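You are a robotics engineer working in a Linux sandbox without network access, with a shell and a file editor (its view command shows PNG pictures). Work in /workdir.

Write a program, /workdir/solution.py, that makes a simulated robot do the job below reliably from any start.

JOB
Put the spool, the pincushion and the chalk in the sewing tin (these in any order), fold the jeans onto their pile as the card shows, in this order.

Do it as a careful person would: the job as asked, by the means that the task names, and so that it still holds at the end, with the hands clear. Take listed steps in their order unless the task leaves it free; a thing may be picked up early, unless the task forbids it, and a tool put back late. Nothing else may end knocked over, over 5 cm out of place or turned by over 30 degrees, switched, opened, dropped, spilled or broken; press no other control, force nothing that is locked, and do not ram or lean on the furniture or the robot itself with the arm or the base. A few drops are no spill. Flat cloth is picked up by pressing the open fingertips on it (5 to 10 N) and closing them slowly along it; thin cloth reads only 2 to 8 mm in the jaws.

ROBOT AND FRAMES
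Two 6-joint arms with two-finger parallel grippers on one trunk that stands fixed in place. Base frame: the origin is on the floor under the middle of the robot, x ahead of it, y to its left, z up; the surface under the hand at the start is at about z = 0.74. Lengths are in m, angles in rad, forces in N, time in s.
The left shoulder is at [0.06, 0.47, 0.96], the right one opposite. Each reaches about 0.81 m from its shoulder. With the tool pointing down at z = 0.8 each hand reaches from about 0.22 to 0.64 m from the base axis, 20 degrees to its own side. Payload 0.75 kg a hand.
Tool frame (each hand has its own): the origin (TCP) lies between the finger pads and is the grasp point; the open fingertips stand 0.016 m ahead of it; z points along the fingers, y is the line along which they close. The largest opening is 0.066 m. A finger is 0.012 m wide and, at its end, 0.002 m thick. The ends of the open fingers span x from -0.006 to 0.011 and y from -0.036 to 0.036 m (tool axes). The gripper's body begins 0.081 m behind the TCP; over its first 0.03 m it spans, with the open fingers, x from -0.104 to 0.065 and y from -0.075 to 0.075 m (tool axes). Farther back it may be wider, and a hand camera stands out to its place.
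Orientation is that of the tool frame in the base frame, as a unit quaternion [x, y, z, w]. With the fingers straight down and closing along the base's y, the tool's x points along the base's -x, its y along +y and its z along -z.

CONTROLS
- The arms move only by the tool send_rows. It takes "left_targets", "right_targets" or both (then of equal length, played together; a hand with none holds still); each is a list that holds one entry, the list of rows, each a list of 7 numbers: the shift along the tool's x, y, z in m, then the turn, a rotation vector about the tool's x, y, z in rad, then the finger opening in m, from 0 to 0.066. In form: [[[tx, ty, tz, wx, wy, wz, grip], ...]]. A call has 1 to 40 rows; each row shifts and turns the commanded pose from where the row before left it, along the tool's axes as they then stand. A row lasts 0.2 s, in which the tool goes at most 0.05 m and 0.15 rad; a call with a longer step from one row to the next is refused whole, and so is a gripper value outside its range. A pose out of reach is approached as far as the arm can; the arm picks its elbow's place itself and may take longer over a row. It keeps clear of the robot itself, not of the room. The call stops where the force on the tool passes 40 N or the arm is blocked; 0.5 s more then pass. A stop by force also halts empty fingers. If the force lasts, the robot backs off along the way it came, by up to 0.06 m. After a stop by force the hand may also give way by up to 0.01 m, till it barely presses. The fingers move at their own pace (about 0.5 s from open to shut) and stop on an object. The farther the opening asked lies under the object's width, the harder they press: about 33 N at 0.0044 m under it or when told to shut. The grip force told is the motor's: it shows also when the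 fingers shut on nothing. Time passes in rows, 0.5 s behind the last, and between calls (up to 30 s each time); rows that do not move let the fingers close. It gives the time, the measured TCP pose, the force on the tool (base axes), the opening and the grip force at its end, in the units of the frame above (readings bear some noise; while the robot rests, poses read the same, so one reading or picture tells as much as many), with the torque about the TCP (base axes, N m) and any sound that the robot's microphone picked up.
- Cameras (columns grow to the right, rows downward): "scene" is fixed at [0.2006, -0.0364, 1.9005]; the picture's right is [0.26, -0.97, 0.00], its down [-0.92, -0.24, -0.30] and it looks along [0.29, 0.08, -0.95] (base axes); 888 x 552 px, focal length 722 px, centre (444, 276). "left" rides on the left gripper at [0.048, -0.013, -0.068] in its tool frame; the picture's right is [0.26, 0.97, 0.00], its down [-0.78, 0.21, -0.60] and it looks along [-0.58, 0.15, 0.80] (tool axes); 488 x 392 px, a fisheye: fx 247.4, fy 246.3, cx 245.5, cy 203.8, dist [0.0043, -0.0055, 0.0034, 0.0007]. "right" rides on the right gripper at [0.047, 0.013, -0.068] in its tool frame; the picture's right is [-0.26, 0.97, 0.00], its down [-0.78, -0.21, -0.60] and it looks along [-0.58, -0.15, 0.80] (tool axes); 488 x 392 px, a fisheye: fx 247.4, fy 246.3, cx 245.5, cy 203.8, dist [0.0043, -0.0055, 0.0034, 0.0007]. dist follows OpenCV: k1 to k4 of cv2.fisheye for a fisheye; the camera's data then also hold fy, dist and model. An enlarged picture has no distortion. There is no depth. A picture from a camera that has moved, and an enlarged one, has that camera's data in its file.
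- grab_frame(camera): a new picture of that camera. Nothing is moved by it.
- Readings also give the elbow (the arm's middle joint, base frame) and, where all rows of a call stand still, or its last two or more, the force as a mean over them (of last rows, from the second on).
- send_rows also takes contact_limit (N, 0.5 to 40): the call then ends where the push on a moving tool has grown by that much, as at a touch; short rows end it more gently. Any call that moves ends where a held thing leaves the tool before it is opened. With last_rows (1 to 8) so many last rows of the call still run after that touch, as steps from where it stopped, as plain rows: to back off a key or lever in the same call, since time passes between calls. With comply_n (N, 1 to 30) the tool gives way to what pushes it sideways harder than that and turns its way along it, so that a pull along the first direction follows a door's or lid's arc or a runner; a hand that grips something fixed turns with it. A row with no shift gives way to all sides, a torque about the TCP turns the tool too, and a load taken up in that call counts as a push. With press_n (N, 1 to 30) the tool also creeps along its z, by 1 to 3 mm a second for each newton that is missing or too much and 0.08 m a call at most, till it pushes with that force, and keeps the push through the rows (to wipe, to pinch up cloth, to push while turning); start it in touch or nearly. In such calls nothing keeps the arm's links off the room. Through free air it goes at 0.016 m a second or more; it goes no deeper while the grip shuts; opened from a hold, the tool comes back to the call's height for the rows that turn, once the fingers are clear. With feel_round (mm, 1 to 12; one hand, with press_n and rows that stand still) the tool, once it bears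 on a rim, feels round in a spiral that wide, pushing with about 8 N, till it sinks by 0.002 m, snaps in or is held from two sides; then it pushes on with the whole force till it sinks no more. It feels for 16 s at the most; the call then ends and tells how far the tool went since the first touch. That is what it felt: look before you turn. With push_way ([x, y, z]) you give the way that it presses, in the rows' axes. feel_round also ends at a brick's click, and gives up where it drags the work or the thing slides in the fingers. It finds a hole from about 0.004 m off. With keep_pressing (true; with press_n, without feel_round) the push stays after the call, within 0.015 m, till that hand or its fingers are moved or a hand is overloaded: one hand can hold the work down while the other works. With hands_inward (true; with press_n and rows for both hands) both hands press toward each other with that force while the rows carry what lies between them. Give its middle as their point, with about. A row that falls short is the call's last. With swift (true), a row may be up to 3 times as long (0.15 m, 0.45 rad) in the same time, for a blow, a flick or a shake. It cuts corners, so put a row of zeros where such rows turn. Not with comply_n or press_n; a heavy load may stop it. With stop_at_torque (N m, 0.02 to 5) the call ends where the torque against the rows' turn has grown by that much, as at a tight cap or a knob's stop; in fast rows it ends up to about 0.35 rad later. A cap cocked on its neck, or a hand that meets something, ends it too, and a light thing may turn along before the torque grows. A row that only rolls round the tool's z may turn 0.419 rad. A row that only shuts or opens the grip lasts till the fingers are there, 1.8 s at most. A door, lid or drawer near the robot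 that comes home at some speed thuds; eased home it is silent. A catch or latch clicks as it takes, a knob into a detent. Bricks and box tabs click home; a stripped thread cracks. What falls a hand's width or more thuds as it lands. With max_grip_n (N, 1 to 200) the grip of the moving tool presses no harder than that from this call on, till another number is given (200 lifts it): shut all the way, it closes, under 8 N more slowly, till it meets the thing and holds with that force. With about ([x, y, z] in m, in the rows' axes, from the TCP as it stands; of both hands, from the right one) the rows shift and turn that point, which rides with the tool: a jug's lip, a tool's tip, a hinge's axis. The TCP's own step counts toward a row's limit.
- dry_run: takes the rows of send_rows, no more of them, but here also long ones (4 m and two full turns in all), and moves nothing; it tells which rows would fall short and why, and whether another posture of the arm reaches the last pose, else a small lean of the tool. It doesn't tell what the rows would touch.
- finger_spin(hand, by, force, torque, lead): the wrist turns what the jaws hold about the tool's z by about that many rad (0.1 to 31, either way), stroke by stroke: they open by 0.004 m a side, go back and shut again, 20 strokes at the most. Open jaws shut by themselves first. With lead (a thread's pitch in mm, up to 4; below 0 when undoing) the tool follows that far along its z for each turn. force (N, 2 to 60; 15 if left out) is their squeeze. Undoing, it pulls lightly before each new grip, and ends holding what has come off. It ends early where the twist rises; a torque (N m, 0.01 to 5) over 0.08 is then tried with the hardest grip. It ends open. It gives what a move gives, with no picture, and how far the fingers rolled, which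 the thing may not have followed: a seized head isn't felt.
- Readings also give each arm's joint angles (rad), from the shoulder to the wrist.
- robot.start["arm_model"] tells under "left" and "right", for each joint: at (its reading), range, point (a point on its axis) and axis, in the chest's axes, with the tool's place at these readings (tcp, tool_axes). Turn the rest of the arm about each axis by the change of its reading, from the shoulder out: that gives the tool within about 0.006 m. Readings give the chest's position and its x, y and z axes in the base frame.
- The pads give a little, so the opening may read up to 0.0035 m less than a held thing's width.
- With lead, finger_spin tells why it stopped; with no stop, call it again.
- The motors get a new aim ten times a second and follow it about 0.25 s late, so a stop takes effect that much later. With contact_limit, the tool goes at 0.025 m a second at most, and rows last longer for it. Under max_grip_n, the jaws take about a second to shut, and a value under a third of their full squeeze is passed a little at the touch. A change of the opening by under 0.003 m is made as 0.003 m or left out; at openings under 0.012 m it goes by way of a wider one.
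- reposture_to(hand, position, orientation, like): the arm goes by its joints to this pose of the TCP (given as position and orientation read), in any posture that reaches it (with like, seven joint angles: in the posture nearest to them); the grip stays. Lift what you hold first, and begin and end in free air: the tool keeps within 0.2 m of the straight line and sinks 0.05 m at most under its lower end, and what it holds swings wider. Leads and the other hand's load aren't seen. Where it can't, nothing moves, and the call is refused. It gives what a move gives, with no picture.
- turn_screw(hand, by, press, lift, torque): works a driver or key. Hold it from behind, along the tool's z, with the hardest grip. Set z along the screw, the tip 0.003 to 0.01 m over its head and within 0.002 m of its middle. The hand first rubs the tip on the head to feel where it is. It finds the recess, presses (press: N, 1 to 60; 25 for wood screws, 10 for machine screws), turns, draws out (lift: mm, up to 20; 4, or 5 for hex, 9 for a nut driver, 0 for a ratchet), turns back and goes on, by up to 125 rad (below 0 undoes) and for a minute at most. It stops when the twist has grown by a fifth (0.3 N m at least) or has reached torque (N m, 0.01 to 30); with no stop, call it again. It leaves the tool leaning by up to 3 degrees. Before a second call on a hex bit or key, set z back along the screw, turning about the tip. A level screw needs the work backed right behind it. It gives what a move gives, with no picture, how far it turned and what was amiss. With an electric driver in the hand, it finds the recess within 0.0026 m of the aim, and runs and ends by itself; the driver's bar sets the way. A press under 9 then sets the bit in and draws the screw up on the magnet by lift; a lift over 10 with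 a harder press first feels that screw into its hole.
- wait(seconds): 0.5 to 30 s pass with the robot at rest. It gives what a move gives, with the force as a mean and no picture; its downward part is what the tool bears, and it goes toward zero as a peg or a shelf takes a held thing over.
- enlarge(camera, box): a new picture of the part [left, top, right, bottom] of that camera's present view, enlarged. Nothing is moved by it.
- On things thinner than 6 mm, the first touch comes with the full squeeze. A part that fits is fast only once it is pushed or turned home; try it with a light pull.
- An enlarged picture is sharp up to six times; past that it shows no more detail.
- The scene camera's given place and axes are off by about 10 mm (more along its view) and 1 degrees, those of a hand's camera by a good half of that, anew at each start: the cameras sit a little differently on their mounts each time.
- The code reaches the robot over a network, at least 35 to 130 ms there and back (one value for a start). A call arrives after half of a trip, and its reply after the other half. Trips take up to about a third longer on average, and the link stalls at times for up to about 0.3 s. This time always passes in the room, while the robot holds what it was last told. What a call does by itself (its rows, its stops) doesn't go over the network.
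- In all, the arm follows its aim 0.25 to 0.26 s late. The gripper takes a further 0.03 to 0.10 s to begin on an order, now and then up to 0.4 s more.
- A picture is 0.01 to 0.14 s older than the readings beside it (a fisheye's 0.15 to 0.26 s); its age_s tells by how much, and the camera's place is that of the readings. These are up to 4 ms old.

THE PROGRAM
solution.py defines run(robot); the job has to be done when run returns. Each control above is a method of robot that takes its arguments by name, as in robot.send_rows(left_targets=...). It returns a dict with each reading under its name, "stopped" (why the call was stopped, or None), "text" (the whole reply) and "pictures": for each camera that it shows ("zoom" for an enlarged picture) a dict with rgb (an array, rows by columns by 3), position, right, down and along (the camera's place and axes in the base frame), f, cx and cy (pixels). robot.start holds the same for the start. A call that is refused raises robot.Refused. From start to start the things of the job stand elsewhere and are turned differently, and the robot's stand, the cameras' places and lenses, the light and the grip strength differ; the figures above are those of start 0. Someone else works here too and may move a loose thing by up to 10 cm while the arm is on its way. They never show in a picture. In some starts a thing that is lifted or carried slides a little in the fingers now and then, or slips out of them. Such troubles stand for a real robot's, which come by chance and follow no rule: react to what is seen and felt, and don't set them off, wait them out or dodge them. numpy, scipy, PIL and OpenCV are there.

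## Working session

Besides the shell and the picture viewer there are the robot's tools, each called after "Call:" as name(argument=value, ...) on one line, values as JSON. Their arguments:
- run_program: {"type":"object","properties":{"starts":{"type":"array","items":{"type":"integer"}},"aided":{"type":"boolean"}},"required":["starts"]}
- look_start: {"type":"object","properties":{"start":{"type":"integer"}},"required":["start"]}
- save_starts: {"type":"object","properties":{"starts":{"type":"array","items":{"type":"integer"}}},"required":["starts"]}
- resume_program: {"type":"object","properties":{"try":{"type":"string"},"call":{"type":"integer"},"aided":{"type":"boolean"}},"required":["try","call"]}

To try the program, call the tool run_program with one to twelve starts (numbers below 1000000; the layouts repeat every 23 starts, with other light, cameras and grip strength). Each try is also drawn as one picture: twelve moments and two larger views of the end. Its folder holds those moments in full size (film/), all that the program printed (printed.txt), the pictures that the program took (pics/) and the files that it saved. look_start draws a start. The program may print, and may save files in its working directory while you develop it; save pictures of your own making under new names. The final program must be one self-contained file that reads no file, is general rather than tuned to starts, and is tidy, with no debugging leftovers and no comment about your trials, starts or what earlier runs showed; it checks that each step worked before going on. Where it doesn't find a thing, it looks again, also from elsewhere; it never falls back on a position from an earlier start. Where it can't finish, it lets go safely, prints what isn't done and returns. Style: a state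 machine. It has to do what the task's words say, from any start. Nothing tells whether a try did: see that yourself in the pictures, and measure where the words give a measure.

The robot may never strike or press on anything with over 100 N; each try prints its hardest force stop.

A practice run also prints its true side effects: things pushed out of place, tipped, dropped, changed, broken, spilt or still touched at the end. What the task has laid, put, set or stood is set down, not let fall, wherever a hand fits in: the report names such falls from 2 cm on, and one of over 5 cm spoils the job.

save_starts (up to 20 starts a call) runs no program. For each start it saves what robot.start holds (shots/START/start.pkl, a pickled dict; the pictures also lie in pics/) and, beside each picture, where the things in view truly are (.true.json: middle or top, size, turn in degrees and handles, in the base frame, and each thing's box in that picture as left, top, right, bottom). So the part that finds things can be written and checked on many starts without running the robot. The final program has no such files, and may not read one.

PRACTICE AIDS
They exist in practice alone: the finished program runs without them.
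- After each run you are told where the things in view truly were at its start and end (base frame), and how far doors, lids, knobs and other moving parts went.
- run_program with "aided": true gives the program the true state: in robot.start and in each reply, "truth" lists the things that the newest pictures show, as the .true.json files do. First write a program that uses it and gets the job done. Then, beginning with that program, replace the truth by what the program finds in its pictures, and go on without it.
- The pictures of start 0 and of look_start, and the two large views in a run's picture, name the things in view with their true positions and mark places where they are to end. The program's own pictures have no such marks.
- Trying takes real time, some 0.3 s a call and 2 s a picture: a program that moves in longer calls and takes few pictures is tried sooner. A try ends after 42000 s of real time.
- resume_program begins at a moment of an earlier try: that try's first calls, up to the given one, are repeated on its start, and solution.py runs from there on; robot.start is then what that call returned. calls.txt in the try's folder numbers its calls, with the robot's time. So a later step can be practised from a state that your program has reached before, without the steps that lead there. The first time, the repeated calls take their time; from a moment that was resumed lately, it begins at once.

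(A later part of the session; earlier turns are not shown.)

```bash
cd /workdir && cat dev/p1_base.py
```

```text
"""Stow the sewing things in their tin, then fold the jeans onto their pile.

The job runs as a state machine (see Job). The arms first calibrate themselves on the outline of
the spread jeans; from then on all places are in the frame that this calibration gives, in metres.
"""
from collections import Counter

import cv2
import numpy as np
from scipy import ndimage
from scipy.optimize import least_squares
from scipy.spatial.transform import Rotation

# ---------------------------------------------------------------- the robot and the things

SIDES = ("left", "right")
OUTWARD = {"left": 1.0, "right": -1.0}
TABLE = 0.74
OPEN = 0.066
TIP = np.array([0.0025, 0.0, 0.016])         # middle between the fingertips, in the tool frame
TIP_CORNERS = np.array([[0.008, -0.0338, 0.016], [0.008, 0.0338, 0.016]])
# One finger as a wedge, in the tool frame, with its pad at y = 0.
FINGER = np.array([(x, y, z) for z in np.linspace(-0.07, 0.018, 6)
                   for x in (-0.003 + 0.3 * (z - 0.034), 0.013 + 0.15 * (0.018 - z))
                   for y in (-0.002, 0.005 + 0.5 * (0.018 - z))])
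UPPER_ARM, FOREARM, HAND = np.array([0.06, 0.0, 0.3]), 0.3, 0.1997
UP = np.array([0.0, 0.0, 1.0])
NEAREST = 0.232                              # a low hand keeps this far ahead, off the robot's stand

# One half of the spread jeans: u across from the centre line, v along from the hems.
HALF = np.array([
    (0.0, 0.4765), (0.0105, 0.4695), (0.0185, 0.4565), (0.023, 0.4315), (0.0315, 0.3855),
    (0.039, 0.3435), (0.0485, 0.29), (0.0575, 0.224), (0.0665, 0.15), (0.0745, 0.085),
    (0.0825, 0.0), (0.188, 0.0), (0.187, 0.05), (0.1835, 0.115), (0.1795, 0.2), (0.178, 0.255),
    (0.1795, 0.32), (0.182, 0.37), (0.1825, 0.4565), (0.1785, 0.4665), (0.1685, 0.48),
    (0.1685, 0.4955), (0.1585, 0.5395), (0.152, 0.5595), (0.138, 0.5935), (0.127, 0.614),
    (0.125, 0.6255), (0.1255, 0.644), (0.0, 0.644)])
SPREAD = np.vstack([HALF, HALF[-2:0:-1] * [-1, 1]])
LENGTH = 0.644
CLOTH_MIDDLE, CLOTH_EDGE_RADIUS = TABLE + 0.0045, 0.0035


class Failed(Exception):
    """A step that did not work and cannot be made good."""


# ---------------------------------------------------------------- geometry

def turn(vector):
    return cv2.Rodrigues(np.asarray(vector, float))[0]


def turn_between(a, b):
    """The rotation vector, in the axes of a, that takes a to b."""
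    return Rotation.from_matrix(a.T @ b).as_rotvec()


def about_y(angle):
    c, s = np.cos(angle), np.sin(angle)
    return np.array([[c, 0, s], [0, 1, 0], [-s, 0, c]])


def about_z(angle):
    c, s = np.cos(angle), np.sin(angle)
    return np.array([[c, -s, 0], [s, c, 0], [0, 0, 1]])


def unit(vector):
    return vector / (np.linalg.norm(vector, axis=-1, keepdims=True) + 1e-12)


def heading(vector):
    return float(np.degrees(np.arctan2(vector[1], vector[0])))


def direction(degrees):
    return np.array([np.cos(np.radians(degrees)), np.sin(np.radians(degrees))])


def wrap(degrees, period=360.0):
    return (degrees + period / 2) % period - period / 2


def at_height(xy, z):
    xy = np.asarray(xy, float)[..., :2]
    return np.concatenate([xy, np.full_like(xy[..., :1], z)], -1)


def leaning(lean, toward):
    x, y = direction(toward)
    return turn(np.radians(lean) * np.array([y, -x, 0.0]))


def pointing_down(yaw=0.0, lean=0.0, toward=0.0):
    """Tool axes with the camera looking along `yaw` and the fingers leaning along `toward`."""
    return leaning(lean, toward) @ about_z(np.radians(yaw)) @ np.diag([-1.0, 1.0, -1.0])


class Frame:
    """Flat coordinates on the table: an origin and the heading of the first axis."""

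    def __init__(self, origin, yaw):
        self.origin, self.yaw = np.array(origin[:2], float), float(yaw)
        self.axes = about_z(np.radians(yaw))[:2, :2]

    def out(self, local):
        return np.asarray(local, float) @ self.axes.T + self.origin

    def into(self, world):
        return (np.asarray(world, float)[..., :2] - self.origin) @ self.axes


def nearest_on_outline(outline, points, normals):
    """Foot, outward normal and distance of the nearest side that faces the same way as each point."""
    sides = np.roll(outline, -1, 0) - outline
    facing = unit(sides[:, ::-1] * [1, -1])
    share = np.clip(((points[:, None] - outline) * sides).sum(-1) / (sides ** 2).sum(1), 0, 1)
    feet = outline + share[..., None] * sides
    distance = np.linalg.norm(points[:, None] - feet, axis=-1) + (normals @ facing.T < 0.6)
    side, index = distance.argmin(1), np.arange(len(points))
    return feet[index, side], facing[side], distance[index, side]


# ---------------------------------------------------------------- pictures

class View:
    """A picture with its lens and its place."""

    def __init__(self, picture):
        self.rgb = np.asarray(picture["rgb"])
        self.place = np.array(picture["position"], float)
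        u, _, vt = np.linalg.svd(np.array([picture[k] for k in ("right", "down", "along")], float).T)
        self.axes = u @ vt
        self.focal = np.array([picture["f"], picture.get("fy", picture["f"])], float)
        self.centre = np.array([picture["cx"], picture["cy"]], float) - 0.5
        self.fisheye = picture["dist"] if picture.get("model") == "fisheye" else None
        self.smooth = cv2.GaussianBlur(self.rgb.astype(np.float32), (0, 0), 0.8)
        red, green, blue = np.moveaxis(self.smooth, -1, 0)
        self.blueness = (blue - red) / (blue + red + 30)
        self.redness = (red - green) / (red + green + 10)
        self.yellowness = (green - blue) / (green + blue + 10)
        self.light = self.smooth.mean(-1)
        self.clear = np.ones(self.light.shape, bool)
        self.joints = None

    def _stretch(self, angle):
        return 1 + sum(k * angle ** (2 * i + 2) for i, k in enumerate(self.fisheye))

    def rays(self, pixels):
        """Unit rays in the camera's own axes."""
        flat = (np.asarray(pixels, float) - self.centre) / self.focal
        if self.fisheye is None:
            return unit(np.concatenate([flat, np.ones_like(flat[..., :1])], -1))
        radius = angle = np.linalg.norm(flat, axis=-1, keepdims=True) + 1e-12
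        for _ in range(3):
            angle = radius / self._stretch(angle)
        return np.concatenate([flat / radius * np.sin(angle), np.cos(angle)], -1)

    def pixels(self, rays):
        if self.fisheye is None:
            return rays[..., :2] / np.maximum(rays[..., 2:], 1e-3) * self.focal + self.centre
        radius = np.linalg.norm(rays[..., :2], axis=-1, keepdims=True) + 1e-12
        angle = np.minimum(np.arctan2(radius, rays[..., 2:]), 1.6)
        return rays[..., :2] / radius * angle * self._stretch(angle) * self.focal + self.centre

    def project(self, points):
        return self.pixels((np.asarray(points, float) - self.place) @ self.axes)

    def onto(self, pixels, z):
        """Where the pixels' rays meet the level z."""
        return meet_level(self.place, self.rays(pixels) @ self.axes.T, z)

    def sample(self, image, pixels, outside=0.0):
        where = [pixels[..., 1], pixels[..., 0]]
        return ndimage.map_coordinates(np.asarray(image, np.float32), where, order=1, cval=outside)

    def hide(self, points):
        """Leave out the part of the picture that a convex body covers."""
        hull = cv2.convexHull(self.project(points).astype(np.int32))
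        self.clear = self.clear & (cv2.fillConvexPoly(np.zeros(self.clear.shape, np.uint8), hull, 1) == 0)

    def cloth_edges(self, count=260):
        """Pixels where denim meets the bare table, and the way out of the denim at each."""
        contours = cv2.findContours((self.blueness > 0).astype(np.uint8), cv2.RETR_LIST,
                                    cv2.CHAIN_APPROX_NONE)[0]
        pixels = np.concatenate([np.zeros((0, 2))] + [c[::2, 0] for c in contours if len(c) > 40])
        slope_y, slope_x = np.gradient(cv2.GaussianBlur(self.blueness, (0, 0), 1.5))
        normals = -unit(np.stack([self.sample(slope_x, pixels), self.sample(slope_y, pixels)], -1))
        across = pixels[:, None] + np.arange(-5, 5.1, 0.5)[:, None] * normals[:, None]
        profile = self.sample(self.blueness, across)
        inner, outer = profile[:, :3].mean(1), profile[:, -3:].mean(1)
        good = (inner > 0.04) & (outer < -0.04) & (inner - outer > 0.12)
        good &= self.sample(self.light * self.clear, across).min(1, initial=255) > 35
        share = np.clip((profile - outer[:, None]) / (inner - outer + 1e-6)[:, None], 0, 1)
        pixels = pixels + (share.sum(1) * 0.5 - 5.25)[:, None] * normals
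        keep = np.flatnonzero(good)[::max(1, round(good.sum() / count))]
        return pixels[keep], normals[keep]


def meet_level(place, rays, z):
    return place[:2] + rays[..., :2] * (z - place[2]) / np.minimum(rays[..., 2:], -1e-3)


class Edges:
    """The denim's edges in one view, kept as rays so that the view's place can be refined."""

    def __init__(self, view, count=260):
        pixels, normals = view.cloth_edges(count)
        self.view = view
        self.rays = view.rays(pixels)
        self.beside = view.rays(pixels + 2 * normals[:, ::-1] * [1, -1])

    def on_level(self, place, axes, z):
        """Points, outward normals, the outline's bulge seen at this slant, and the error expected."""
        rays = self.rays @ axes.T
        points = meet_level(place, rays, z)
        normals = unit(meet_level(place, self.beside @ axes.T, z) - points)[:, ::-1] * [1, -1]
        steep = np.maximum(-rays[:, 2], 0.05)
        slant = np.abs((normals * rays[:, :2]).sum(1)) / steep
        bulge = CLOTH_EDGE_RADIUS * (np.hypot(1, slant) - 1)
        pixel = (place[2] - z) / steep / self.view.focal[0]
        error = 0.0005 + 0.7 * pixel * np.hypot(1, slant) + 0.001 * slant + (steep < 0.33)
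        return points - normals * bulge[:, None], normals, error


# ---------------------------------------------------------------- an arm and its calibration

class Arm:
    """Kinematics of one arm: as its motors read it, and as it truly stands."""

    # joint offsets, base shift, base tilt, tool shift, camera shift, camera turn
    SPREAD_OF_ERRORS = np.repeat([0.025, 0.003, 0.005, 0.003, 0.0055, 0.009], [6, 3, 2, 3, 3, 3])
    FRICTION = np.array([0.002, 0.012, 0.0085, 0.0, 0.0037, 0.0])   # how far a moving joint trails
    SOFTNESS = 0.0085                                               # of shoulder and elbow, rad per N m

    def __init__(self, side, start):
        self.side = side
        self.shoulder = np.array([0.06, 0.47 * OUTWARD[side], 0.96])
        self.errors = np.zeros(len(self.SPREAD_OF_ERRORS))
        self.grip = OPEN
        self.lag = np.zeros(6)
        self.fingers = None
        place, axes = self.forward(self.joints(start))
        view = View(start["pictures"][side])
        self.mount = axes.T @ (view.place - place), axes.T @ view.axes

    def joints(self, reply):
        mirror = -OUTWARD[self.side]
        return np.array(reply[self.side + "_joint angles"])[[0, 1, 3, 4, 5, 6]] * [mirror, 1, 1, mirror, 1, mirror]

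    def forward(self, joints):
        axes = about_z(joints[0]) @ about_y(joints[1])
        place = self.shoulder + axes @ UPPER_ARM
        axes = axes @ about_y(joints[2])
        place = place + FOREARM * axes[:, 2]
        axes = axes @ about_z(joints[3]) @ about_y(joints[4]) @ about_z(joints[5])
        return place + HAND * axes[:, 2], axes

    def inverse(self, place, axes):
        wrist = place - HAND * axes[:, 2] - self.shoulder
        upper, crook = np.linalg.norm(UPPER_ARM), np.arctan2(UPPER_ARM[0], UPPER_ARM[2])
        bend = np.arccos(np.clip((wrist @ wrist - upper ** 2 - FOREARM ** 2) / (2 * upper * FOREARM), -1, 1))
        swing = np.arctan2(wrist[1], wrist[0])
        raise_ = (np.arctan2(np.hypot(*wrist[:2]), wrist[2]) - crook
                  - np.arctan2(FOREARM * np.sin(bend), upper + FOREARM * np.cos(bend)))
        rest = (about_z(swing) @ about_y(raise_ + bend + crook)).T @ axes
        return np.array([swing, raise_, bend + crook, np.arctan2(rest[1, 2], rest[0, 2]),
                         np.arccos(np.clip(rest[2, 2], -1, 1)), np.arctan2(rest[2, 1], -rest[2, 0])])

    def feel_lag(self, reply):
        """Learn from the force reading how far shoulder and elbow stand from their aims."""
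        joints = self.joints(reply)
        place, axes = self.forward(joints)
        wrist, plane = place - HAND * axes[:, 2] - self.shoulder, about_z(joints[0])
        levers = np.array([wrist, wrist - plane @ about_y(joints[1]) @ UPPER_ARM])
        self.lag[1:3] = self.SOFTNESS * np.cross(levers, reply[self.side + "_ft_force"]) @ plane[:, 1]

    def aim(self, joints):
        """The pose that the motors are told, for the arm to sag and trail onto these readings."""
        forearm = np.sin(joints[1] + joints[2])
        sag = [0, 0.011 * (np.sin(joints[1] + 0.2) + forearm), 0.006 * forearm, 0, 0, 0]
        return self.forward(joints - sag - self.lag)

    def _base(self, errors):
        return turn([errors[9], errors[10], 0.0])

    def tool(self, joints, errors=None):
        """The true pose of the TCP at these readings."""
        errors = self.errors if errors is None else errors
        place, axes = self.forward(joints + errors[:6])
        base = self._base(errors)
        return self.shoulder + errors[6:9] + base @ (place + axes @ errors[11:14] - self.shoulder), base @ axes

    def camera_on_tool(self, errors):
        return self.mount[0] + errors[14:17], turn(errors[17:20]) @ self.mount[1]

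    def camera(self, joints, errors=None):
        errors = self.errors if errors is None else errors
        place, axes = self.tool(joints, errors)
        shift, turned = self.camera_on_tool(errors)
        return place + axes @ shift, axes @ turned

    def readings_for(self, tip, axes):
        """The joint readings at which the fingertips truly have this pose."""
        base = self._base(self.errors)
        place = self.shoulder + base.T @ (tip - axes @ (TIP + self.errors[11:14]) - self.shoulder - self.errors[6:9])
        return self.inverse(place, base.T @ axes) - self.errors[:6]

    def reaches(self, tip, axes):
        joints = self.readings_for(tip, axes)
        return joints[1] < 1.17 and joints[2] > 0.48 and joints[4] < 2.12

    def outward(self, point):
        return heading(np.asarray(point)[:2] - self.shoulder[:2])

    def within_reach(self, tip, axes, most=60):
        """These axes, leaned away from the shoulder by as little as the reach needs."""
        for lean in np.arange(0, most, 1.0):
            leaned = leaning(lean, self.outward(tip)) @ axes
            if self.reaches(tip, leaned):
                return leaned
        raise Failed(f"a place is out of the {self.side} arm's reach")

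    def find_fingers(self, views):
        """Mask the open fingers, the dark parts common to all views; give their tips' corners."""
        light = np.median([view.light for view in views], 0)
        probe = views[0]
        seen = lambda point: probe.pixels((np.asarray(point) - self.mount[0]) @ self.mount[1])
        corners, levels = [], []
        for corner in TIP_CORNERS:
            aim, root = seen(corner), seen([0.005, corner[1] * 1.25, -0.012]).astype(int)
            way = unit(aim - seen([0.004, corner[1] * 1.15, 0.004]))
            left, top = aim.astype(int) - 50
            window = light[top:top + 100, left:left + 100]
            dark = np.percentile(light[root[1] - 12:root[1] + 13, root[0] - 12:root[0] + 13], 60)
            levels.append((min(dark, np.percentile(window, 8) * 1.5 + 10) + np.percentile(window, 70)) / 2)
            labels = ndimage.label(window < levels[-1])[0]
            sizes = np.bincount(labels.ravel())[1:]
            if not len(sizes):
                raise Failed(f"the {self.side} camera does not show its fingers")
            points = np.argwhere(labels == sizes.argmax() + 1)[:, ::-1]
            reach = points @ way
            corners.append(points[reach > reach.max() - 0.8].mean(0) + [left, top])
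        self.fingers = ndimage.binary_dilation(ndimage.binary_opening(light < min(levels), iterations=2), iterations=3)
        return probe.rays(np.array(corners))


def place_outline(outline, points, normals, centres, yaws):
    """Among the given poses, the frame in which the outline lies on most of the edge points."""
    cell, corner = 0.004, outline.min(0) - 0.06
    shape = np.ceil((outline.max(0) + 0.06 - corner) / cell).astype(int)
    grid = corner + cell * (np.indices(shape).reshape(2, -1).T + 0.5)
    fit = np.array([np.clip(1 - nearest_on_outline(outline, grid, np.tile(direction(45 * k), (len(grid), 1)))[2] / 0.03, 0, 1)
                    for k in range(8)]).reshape(8, *shape)
    middle = (outline.min(0) + outline.max(0)) / 2
    best = (-1.0, None)
    for yaw in yaws:
        axes = Frame((0, 0), yaw).axes
        local = normals @ axes
        sector = np.round(np.arctan2(local[:, 1], local[:, 0]) / (np.pi / 4)).astype(int) % 8
        cells = (((points - centres[:, None]) @ axes + middle - corner) / cell).astype(int)
        score = fit[sector, np.clip(cells[..., 0], 0, shape[0] - 1), np.clip(cells[..., 1], 0, shape[1] - 1)].sum(1)
        if score.max() > best[0]:
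            best = score.max(), Frame(centres[score.argmax()] - axes @ middle, yaw)
    return best[1]


def solve(misfits, values, associate, gates):
    """Robust Gauss-Newton: `associate` pairs the edges anew within each gate, `misfits` weighs them."""
    for gate in gates:
        pairs = associate(values, gate)
        base, robust = misfits(values, pairs)
        slopes = np.array([(misfits(values + 1e-5 * step, pairs)[0] - base) / 1e-5 for step in np.eye(len(values))]).T
        change = np.zeros(len(values))
        for _ in range(4):
            weight = np.where(robust, (1 + ((base + slopes @ change) / (gate * 150)) ** 2) ** -0.5, 1.0)
            change = -np.linalg.lstsq(slopes * weight[:, None], base * weight, rcond=None)[0]
        values = values + change
    return values, associate(values, gates[-1])


def pair_edges(edges, place, axes, jeans, gate):
    points, normals, error = edges.on_level(place, axes, CLOTH_MIDDLE)
    feet, facing, distance = nearest_on_outline(SPREAD, jeans.into(points), normals @ jeans.axes)
    near = (distance < gate + 2 * error) & (error < 0.01)
    bulge = points - meet_level(place, edges.rays @ axes.T, CLOTH_MIDDLE)
    return edges.rays[near], (feet - bulge @ jeans.axes)[near], facing[near], 2.5 * error[near]


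def edge_misfits(pairs, place, axes, jeans):
    rays, feet, facing, error = pairs
    return ((jeans.into(meet_level(place, rays @ axes.T, CLOTH_MIDDLE)) - feet) * facing).sum(1) / error


GATES = (0.045, 0.035, 0.025, 0.018, 0.012, 0.008, 0.005, 0.004, 0.003)


def calibrate_arms(arms, views):
    """Fit both arms' errors and the jeans' frame to the views; give the frame and the share that fits."""
    corners = {arm.side: arm.find_fingers(views[arm.side]) for arm in arms}
    for arm in arms:
        for view in views[arm.side]:
            view.clear = ~arm.fingers
    edges = [(k, Edges(view)) for k, arm in enumerate(arms) for view in views[arm.side]]
    seen = [e.on_level(*arms[k].camera(e.view.joints, 0 * arms[k].errors), CLOTH_MIDDLE) for k, e in edges]
    points, normals, error = (np.concatenate(part) for part in zip(*seen))
    sure = np.flatnonzero(error < 0.006)
    if len(sure) < 400:
        return None, 0.0
    sure = sure[::len(sure) // 400]
    centres = np.mgrid[0.28:0.62:0.012, -0.22:0.22:0.012].reshape(2, -1).T
    rough = place_outline(SPREAD, points[sure], normals[sure], centres, np.arange(-30, 31, 3))
    spread = Arm.SPREAD_OF_ERRORS

    def unpack(values):
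        return values[:-3].reshape(2, -1), Frame(values[-3:-1], np.degrees(values[-1]))

    def associate(values, gate):
        errors, jeans = unpack(values)
        return [pair_edges(e, *arms[k].camera(e.view.joints, errors[k]), jeans, gate) for k, e in edges]

    def misfits(values, pairs):
        errors, jeans = unpack(values)
        parts = [edge_misfits(p, *arms[k].camera(e.view.joints, errors[k]), jeans) for (k, e), p in zip(edges, pairs)]
        loose = sum(map(len, parts))
        for arm, error in zip(arms, errors):
            shift, axes = arm.camera_on_tool(error)
            parts += [(unit((TIP_CORNERS - shift) @ axes) - corners[arm.side]).ravel() / 0.004, error / spread]
        parts = np.concatenate(parts)
        return parts, np.arange(len(parts)) < loose

    values = np.r_[np.zeros(2 * len(spread)), rough.origin, np.radians(rough.yaw)]
    values, pairs = solve(misfits, values, associate, GATES)
    errors, jeans = unpack(values)
    shares = []
    for k, arm in enumerate(arms):
        arm.errors = errors[k]
        for view in views[arm.side]:
            view.place, view.axes = arm.camera(view.joints)
        own = [(e, p) for (j, e), p in zip(edges, pairs) if j == k]
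        shares.append(sum(len(p[0]) for _, p in own) / max(1, sum(len(e.rays) for e, _ in own)))
    return jeans, min(shares)


def calibrate_scene(view, jeans):
    """The fixed camera's true place and axes, or None if it sees too little of the jeans."""
    edges = Edges(view, 700)
    pose = lambda values: (view.place + values[:3], turn(values[3:]) @ view.axes)

    def misfits(values, pairs):
        parts = np.r_[edge_misfits(pairs, *pose(values), jeans), values / np.repeat([0.012, 0.018], 3)]
        return parts, np.arange(len(parts)) < len(parts) - 6

    values, pairs = solve(misfits, np.zeros(6), lambda v, gate: pair_edges(edges, *pose(v), jeans, gate), GATES)
    return pose(values) if len(pairs[0]) > 150 else None


def find_spread(views, guess):
    """The frame of the spread jeans, near the guess, and the share of their edges that fits it."""
    edges = [Edges(view, 400) for view in views]
    seen = [e.on_level(e.view.place, e.view.axes, CLOTH_MIDDLE) for e in edges]
    points, normals, error = (np.concatenate(part) for part in zip(*seen))
    points, normals = points[error < 0.006], normals[error < 0.006]
    if len(points) < 150:
        return guess, 0.0
    centres = guess.out((0, LENGTH / 2)) + np.mgrid[-0.12:0.121:0.012, -0.12:0.121:0.012].reshape(2, -1).T
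    rough = place_outline(SPREAD, points[::2], normals[::2], centres, guess.yaw + np.arange(-15, 16, 3))
    frame = lambda values: Frame(values[:2], np.degrees(values[2]))

    def associate(values, gate):
        return [pair_edges(e, e.view.place, e.view.axes, frame(values), gate) for e in edges]

    def misfits(values, pairs):
        parts = np.concatenate([edge_misfits(p, e.view.place, e.view.axes, frame(values)) for e, p in zip(edges, pairs)])
        return parts, np.ones(len(parts), bool)

    jeans = frame(solve(misfits, np.r_[rough.origin, np.radians(rough.yaw)], associate, GATES[2:-2])[0])
    local = jeans.into(points)
    own = (np.abs(local[:, 0]) < 0.25) & (local[:, 1] > -0.015) & (local[:, 1] < LENGTH + 0.05)
    distance = nearest_on_outline(SPREAD, local[own], normals[own] @ jeans.axes)[2]
    return jeans, float(np.mean(distance < 0.012)) if own.sum() > 100 else 0.0
```

```bash
cd /workdir && cat dev/p2_motion.py dev/p3_cloth.py
```

```text
# ---------------------------------------------------------------- moving and looking

class Body:
    """The robot, moved by the true poses of its fingertips: (tip, axes, opening) for each row."""

    def __init__(self, robot):
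        self.robot, self.reply = robot, robot.start
        self.arms = {side: Arm(side, robot.start) for side in SIDES}
        self.scene_pose = None

    def pose(self, side):
        arm = self.arms[side]
        place, axes = arm.tool(arm.joints(self.reply))
        return place + axes @ TIP, axes

    def width(self, side):
        return self.reply[side + "_gripper_width"]

    def line(self, side, tip=None, axes=None, grip=None, step=0.04, rows=1, start=None):
        """A straight path of at least so many rows, leaned wherever the reach needs it."""
        arm = self.arms[side]
        tip_from, axes_from = self.pose(side) if start is None else start[:2]
        tip = tip_from if tip is None else np.asarray(tip, float)
        if grip is None:
            grip = arm.grip if start is None else start[2]
        twist = turn_between(axes_from, axes_from if axes is None else arm.within_reach(tip, axes))
        rows = int(np.ceil(max(rows, np.linalg.norm(tip - tip_from) / step, np.linalg.norm(twist) / 0.135)))
        path = []
        for share in np.arange(1, rows + 1) / rows:
            point = tip_from + share * (tip - tip_from)
            path.append((point, arm.within_reach(point, axes_from @ turn(share * twist)), grip))
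        return path

    def _aims(self, side, path, pressing):
        """What the motors are told along a path. A pressing arm keeps the lag that it has."""
        arm = self.arms[side]
        arm.feel_lag(self.reply)
        before = arm.joints(self.reply)
        aims = [(*arm.aim(before), arm.grip)]
        for tip, axes, grip in path:
            joints = arm.readings_for(tip, axes)
            if not pressing:
                arm.lag = np.clip(arm.lag - 5 * wrap(joints - before, 2 * np.pi), -arm.FRICTION, arm.FRICTION)
            aims.append((*arm.aim(joints), grip))
            before = joints
        return aims

    def follow(self, paths, **options):
        """Play the hands' paths together; give the reason if the robot stopped short."""
        count = max(map(len, paths.values()))
        poses, rows = {}, {side: [] for side in paths}
        for side, path in paths.items():
            poses[side] = self._aims(side, path, "press_n" in options)
            poses[side] += poses[side][-1:] * (count - len(path))
        for k in range(count):
            steps = {side: (p[k + 1][0] - p[k][0], turn_between(p[k][1], p[k + 1][1])) for side, p in poses.items()}
            parts = int(max(max(np.linalg.norm(s) / 0.0498, np.linalg.norm(t) / 0.1495) for s, t in steps.values())) + 1
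            for side, (shift, twist) in steps.items():
                for part in range(parts):
                    axes = poses[side][k][1] @ turn(twist * part / parts)
                    grip = np.clip(poses[side][k + 1][2], 0.0, OPEN)
                    rows[side].append([float(x) for x in (*axes.T @ shift / parts, *twist / parts, grip)])
        for first in range(0, max(map(len, rows.values())), 40):
            batch = {side + "_targets": [r[first:first + 40]] for side, r in rows.items()}
            self.reply = self.robot.send_rows(**batch, **options)
            for side, r in rows.items():
                self.arms[side].grip = r[first:first + 40][-1][-1]
            if self.reply["stopped"]:
                return self.reply["stopped"]
        return None

    def route(self, side, stops, step=0.04):
        """Straight lines through the stops, each (tip, axes, opening) with None for what stays."""
        path = []
        for stop in stops:
            path += self.line(side, *stop, step=step, start=path[-1] if path else None)
        return path

    def move(self, goals, step=0.04, **options):
        """Straight moves to {side: (tip, axes, opening)}; None keeps a part as it is."""
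        return self.follow({side: self.line(side, *goal, step=step) for side, goal in goals.items()}, **options)

    def settle(self, side, tip, axes=None, tolerance=0.0025):
        """Make up for what the soft joints have left of the way to this place."""
        for _ in range(2):
            if np.linalg.norm(self.pose(side)[0] - tip) > tolerance:
                self.follow({side: self.line(side, tip, axes, rows=2)})

    def grip(self, side, opening, **options):
        """Open or shut the fingers where they are."""
        self.reply = self.robot.send_rows(**{side + "_targets": [[[0.0] * 6 + [float(opening)]] * 2]}, **options)
        self.arms[side].grip = opening

    def look(self, camera):
        view = View(self.robot.grab_frame(camera=camera)["pictures"][camera])
        if camera in self.arms:
            arm = self.arms[camera]
            view.joints = arm.joints(self.reply)
            view.place, view.axes = arm.camera(view.joints)
            if arm.fingers is not None and self.width(camera) > OPEN - 0.003:
                view.clear = ~arm.fingers
            else:
                view.clear = ~ndimage.binary_dilation(ndimage.binary_opening(view.light < 15, iterations=3), iterations=4)
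                place, axes = arm.tool(view.joints)
                for side in (-1, 1):
                    view.hide(place + (FINGER + (0, self.width(camera) / 2, 0)) * (1, side, 1) @ axes.T)
        elif self.scene_pose is not None:
            view.place, view.axes = self.scene_pose
        return view

    def above(self, side, point, height=0.24, yaw=None):
        """The hand's pose for its camera to see the point from above, between the fingers."""
        arm = self.arms[side]
        yaw = arm.outward(point) if yaw is None else yaw
        camera = at_height(np.asarray(point)[:2] - 0.2 * height * direction(yaw), TABLE + height)
        leans = [(lean, yaw) for lean in range(-10, 12, 2)] + [(lean, arm.outward(point)) for lean in range(0, 60, 2)]
        for lean, toward in leans:
            axes = pointing_down(yaw, lean, toward)
            tip = camera + axes @ (TIP - arm.mount[0])
            if arm.reaches(tip, axes):
                break
        return tip, axes

    def look_from(self, goals):
        """Go to the poses, let the arms come to rest and take a picture with each hand."""
        paths = {side: self.line(side, tip, axes, OPEN, step=0.044) for side, (tip, axes) in goals.items()}
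        self.follow({side: path + path[-1:] for side, path in paths.items()})
        return {side: self.look(side) for side in goals}


# Poses for calibrating, for the left hand (mirrored for the right): tip, yaw, lean, lean's heading.
SURVEY = (
    ((0.36, 0.42, 0.99), -5, 0, 0),
    ((0.33, 0.30, 0.98), -45, 15, 150),
    ((0.50, 0.38, 0.91), -100, 5, 0),
    ((0.52, 0.22, 0.90), -135, 22, -20),
    ((0.42, 0.16, 0.88), -70, 25, 20),
    ((0.33, 0.16, 0.97), 0, 20, -110),
    ((0.31, 0.17, 0.86), 15, 8, -60),
    ((0.42, 0.15, 0.90), 75, 12, -60),
    ((0.36, 0.24, 0.97), 20, 10, 200),
)


def survey_pose(side, tip, yaw, lean, toward):
    sign = OUTWARD[side]
    return np.array(tip) * [1, sign, 1], pointing_down(sign * yaw, lean, sign * toward)


# ---------------------------------------------------------------- seeing cloth

def outer_edge(v):
    """How far the outer seam of the spread jeans lies from their centre line."""
    return np.interp(v, HALF[11:-1, 1], HALF[11:-1, 0])


def near_seam_shift(view, jeans, v):
    """By how much the near leg's outer seam, about v, lies across from where the frame has it."""
    points, normals, error = Edges(view, 600).on_level(view.place, view.axes, CLOTH_MIDDLE)
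    local = jeans.into(points)
    shift = local[:, 0] + outer_edge(local[:, 1])
    good = ((normals @ jeans.axes)[:, 0] < -0.7) & (np.abs(shift) < 0.05) & (error < 0.006)
    good &= (np.abs(local[:, 1] - v) < 0.14) & (local[:, 1] > 0.02) & (local[:, 1] < LENGTH - 0.04)
    return float(np.median(shift[good])) if good.sum() > 10 else 0.0


class Footprint:
    """Where denim lies about the origin of a frame, on a grid, as far as all the views agree.

    Of several pieces it is the one that covers most of the grid's part `core` (in the frame's axes).
    """

    CELL = 0.002

    def __init__(self, views, frame, half, levels, core):
        self.frame = frame
        self.along, self.across = (np.arange(-h, h, self.CELL) + self.CELL / 2 for h in half)
        self.local = np.stack(np.meshgrid(self.along, self.across, indexing="ij"), -1)
        points = frame.out(self.local)
        filled = np.zeros(points.shape[:2], bool)
        for z in levels:
            denim, bare = np.zeros((2, *filled.shape), bool)
            for view in views:
                pixels = view.project(at_height(points, z))
                seen = view.sample(view.clear & (view.light > 25), pixels) > 0.99
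                blueness = view.sample(view.blueness, pixels)
                denim |= seen & (blueness > 0.01)
                bare |= seen & (blueness < -0.01)
            filled |= denim & ~bare
        labels = ndimage.label(ndimage.binary_opening(ndimage.binary_closing(filled, iterations=2), iterations=2))[0]
        chosen = np.argmax(np.bincount(labels[core(self.local)], minlength=2)[1:]) + 1
        self.mask = ndimage.binary_fill_holes(labels == chosen)

    def end(self):
        """The end of the cloth that faces along the frame: its middle, its heading and its width."""
        columns = self.mask.sum(0) > 8
        if columns.sum() < 20:
            return None
        reach = np.where(self.mask, self.along[:, None], -1.0).max(0)[columns] + self.CELL / 2
        across = self.across[columns]
        front = reach > np.percentile(reach, 80) - 0.022
        for _ in range(3):
            slope, offset = np.polyfit(across[front], reach[front], 1)
            front = np.abs(reach - slope * across - offset) < 0.012
        low, high = across[front].min(), across[front].max()
        inner = front & (np.abs(across - (low + high) / 2) < 0.36 * (high - low))
        slope, offset = np.polyfit(across[inner], reach[inner], 1)
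        middle = self.frame.out([offset + slope * (low + high) / 2, (low + high) / 2])
        return middle, self.frame.yaw - np.degrees(np.arctan(slope)), high - low + self.CELL

    def box(self, turns=np.arange(-15, 15.1, 0.5)):
        """The tightest rectangle about the cloth, turned from the frame by one of `turns`: frame and size."""
        rim = self.local[self.mask & ~ndimage.binary_erosion(self.mask)]
        if len(rim) < 50:
            return None
        spans = [np.percentile(Frame((0, 0), t).into(rim), [1, 99], axis=0) for t in turns]
        best = int(np.argmin([np.prod(high - low) for low, high in spans]))
        low, high = spans[best]
        middle = self.frame.out(Frame((0, 0), turns[best]).out((low + high) / 2))
        return Frame(middle, self.frame.yaw + turns[best]), high - low + self.CELL


# ---------------------------------------------------------------- handling cloth

class Pinch:
    """A hold on all layers at an edge: one finger presses on the cloth, the other scoops from the table."""

    STAND_OFF = 0.010

    def __init__(self, arm, edge, inward, camera_side, depth, tilt, thickness):
        self.side, self.tilt, self.thickness = arm.side, np.radians(tilt), thickness
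        self.opening = min(OPEN, (depth + self.STAND_OFF) / np.cos(self.tilt))
        span = self.opening * np.cos(self.tilt)
        self.held = edge + direction(inward) * (span - self.STAND_OFF)
        stances = sorted((lean + 0.7 * abs(twist), lean, twist) for lean in range(0, 36, 2) for twist in range(-32, 33, 8))
        for _, lean, self.twist in stances:
            yaw = inward + self.twist + camera_side
            toward = yaw if abs(wrap(yaw - arm.outward(edge))) < 90 else yaw + 180
            self.axes = leaning(tilt, inward + self.twist) @ pointing_down(yaw, lean, toward)
            self.way = direction(inward + self.twist)
            self.middle = self.held - self.way * span / 2
            if arm.reaches(at_height(self.middle + 0.008 * direction(arm.outward(edge)), TABLE - 0.004), self.axes):
                break
        else:
            raise Failed(f"an edge of the jeans is out of the {arm.side} arm's reach")
        self.lead = 0.002 + 0.009 * abs(self.way @ direction(arm.outward(edge)))

    def approach(self, body):
        rise = self.opening / 2 * np.sin(self.tilt)
        low = at_height(self.middle, TABLE + max(rise, self.thickness - rise) + 0.002)
        path = body.line(self.side, low + 0.05 * UP, self.axes, self.opening)
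        return path + body.line(self.side, low, step=0.02, start=path[-1])

    def close(self, body):
        """Shut the fingers so that the inner one stays where it is and the outer one stays on the table."""
        tip, axes = body.pose(self.side)
        self.held = tip[:2] + self.way * self.opening / 2 * np.cos(self.tilt)
        travel = (self.opening - self.thickness / 2) / 2
        first = tip + at_height(self.way * self.lead, 0.0), axes, self.opening
        last = first[0] + at_height(self.way * (travel * np.cos(self.tilt) + 0.003), -travel * np.sin(self.tilt))
        path = [first] + body.line(self.side, last, rows=6, start=first)
        path = [(*row[:2], opening) for row, opening in zip(path, np.linspace(self.opening, 0.0, len(path)))]
        return path + path[-1:] * 2


def has_cloth(body, holds):
    return all(body.width(hold.side) > 0.001 for hold in holds)


def pinch(body, holds, press):
    """Take the holds together; tell whether each hand has cloth in it."""
    body.follow({hold.side: hold.approach(body) for hold in holds})
    show(body, 'near', [h.side for h in holds])  #D
    body.follow({hold.side: body.line(hold.side, rows=4) for hold in holds}, press_n=press, max_grip_n=200)
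    show(body, 'press', [h.side for h in holds])  #D
    body.follow({hold.side: hold.close(body) for hold in holds}, press_n=press)
    show(body, 'pinch', [h.side for h in holds]); say('   held', [(h.held, h.twist) for h in holds])  #D
    return has_cloth(body, holds)


def let_go(body, ways, sweep=0.055):
    """Open the fingers, stroke the edge that they held flat along {side: way}, and rise."""
    paths = {}
    for side, way in ways.items():
        tip, axes = body.pose(side)
        paths[side] = [(tip - at_height(way * 0.004, 0.0), axes, 0.032 if body.width(side) < 0.012 else 0.046)]
    body.follow(paths)
    show(body, 'open', ways)  #D
    for side, way in ways.items():
        end = body.pose(side)[0] + at_height(way * sweep, 0.0)
        end[0] = max(end[0], NEAREST)
        paths[side] = body.route(side, [(end,), (end + 0.07 * UP,)], step=0.025)
    body.follow(paths)


def put_back(body, holds):
    """Lay what the fingers hold where they took it, and let go."""
    body.move({hold.side: (at_height(hold.held, TABLE + 0.008 + hold.thickness), hold.axes) for hold in holds}, step=0.025)
    let_go(body, {hold.side: -hold.way for hold in holds}, 0.035)


def arc(body, side, end, profile, axes, rows=None):
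    """A path to above `end` through (share of the way, z) pairs, turning evenly into `axes`."""
    tip, axes_from = body.pose(side)
    shares, heights = np.array([(0.0, tip[2]), *profile]).T
    corners = np.c_[tip[:2] + shares[:, None] * (np.asarray(end)[:2] - tip[:2]), heights]
    lengths = np.r_[0, np.cumsum(np.linalg.norm(np.diff(corners, axis=0), axis=1))]
    twist = turn_between(axes_from, axes)
    rows = rows or int(np.ceil(max(lengths[-1] / 0.034, np.linalg.norm(twist) / 0.13)))
    path = []
    for share in np.arange(1, rows + 1) / rows:
        point = np.array([np.interp(share * lengths[-1], lengths, corners[:, k]) for k in range(3)])
        path.append((point, body.arms[side].within_reach(point, axes_from @ turn(share * twist)), body.arms[side].grip))
    return path
```

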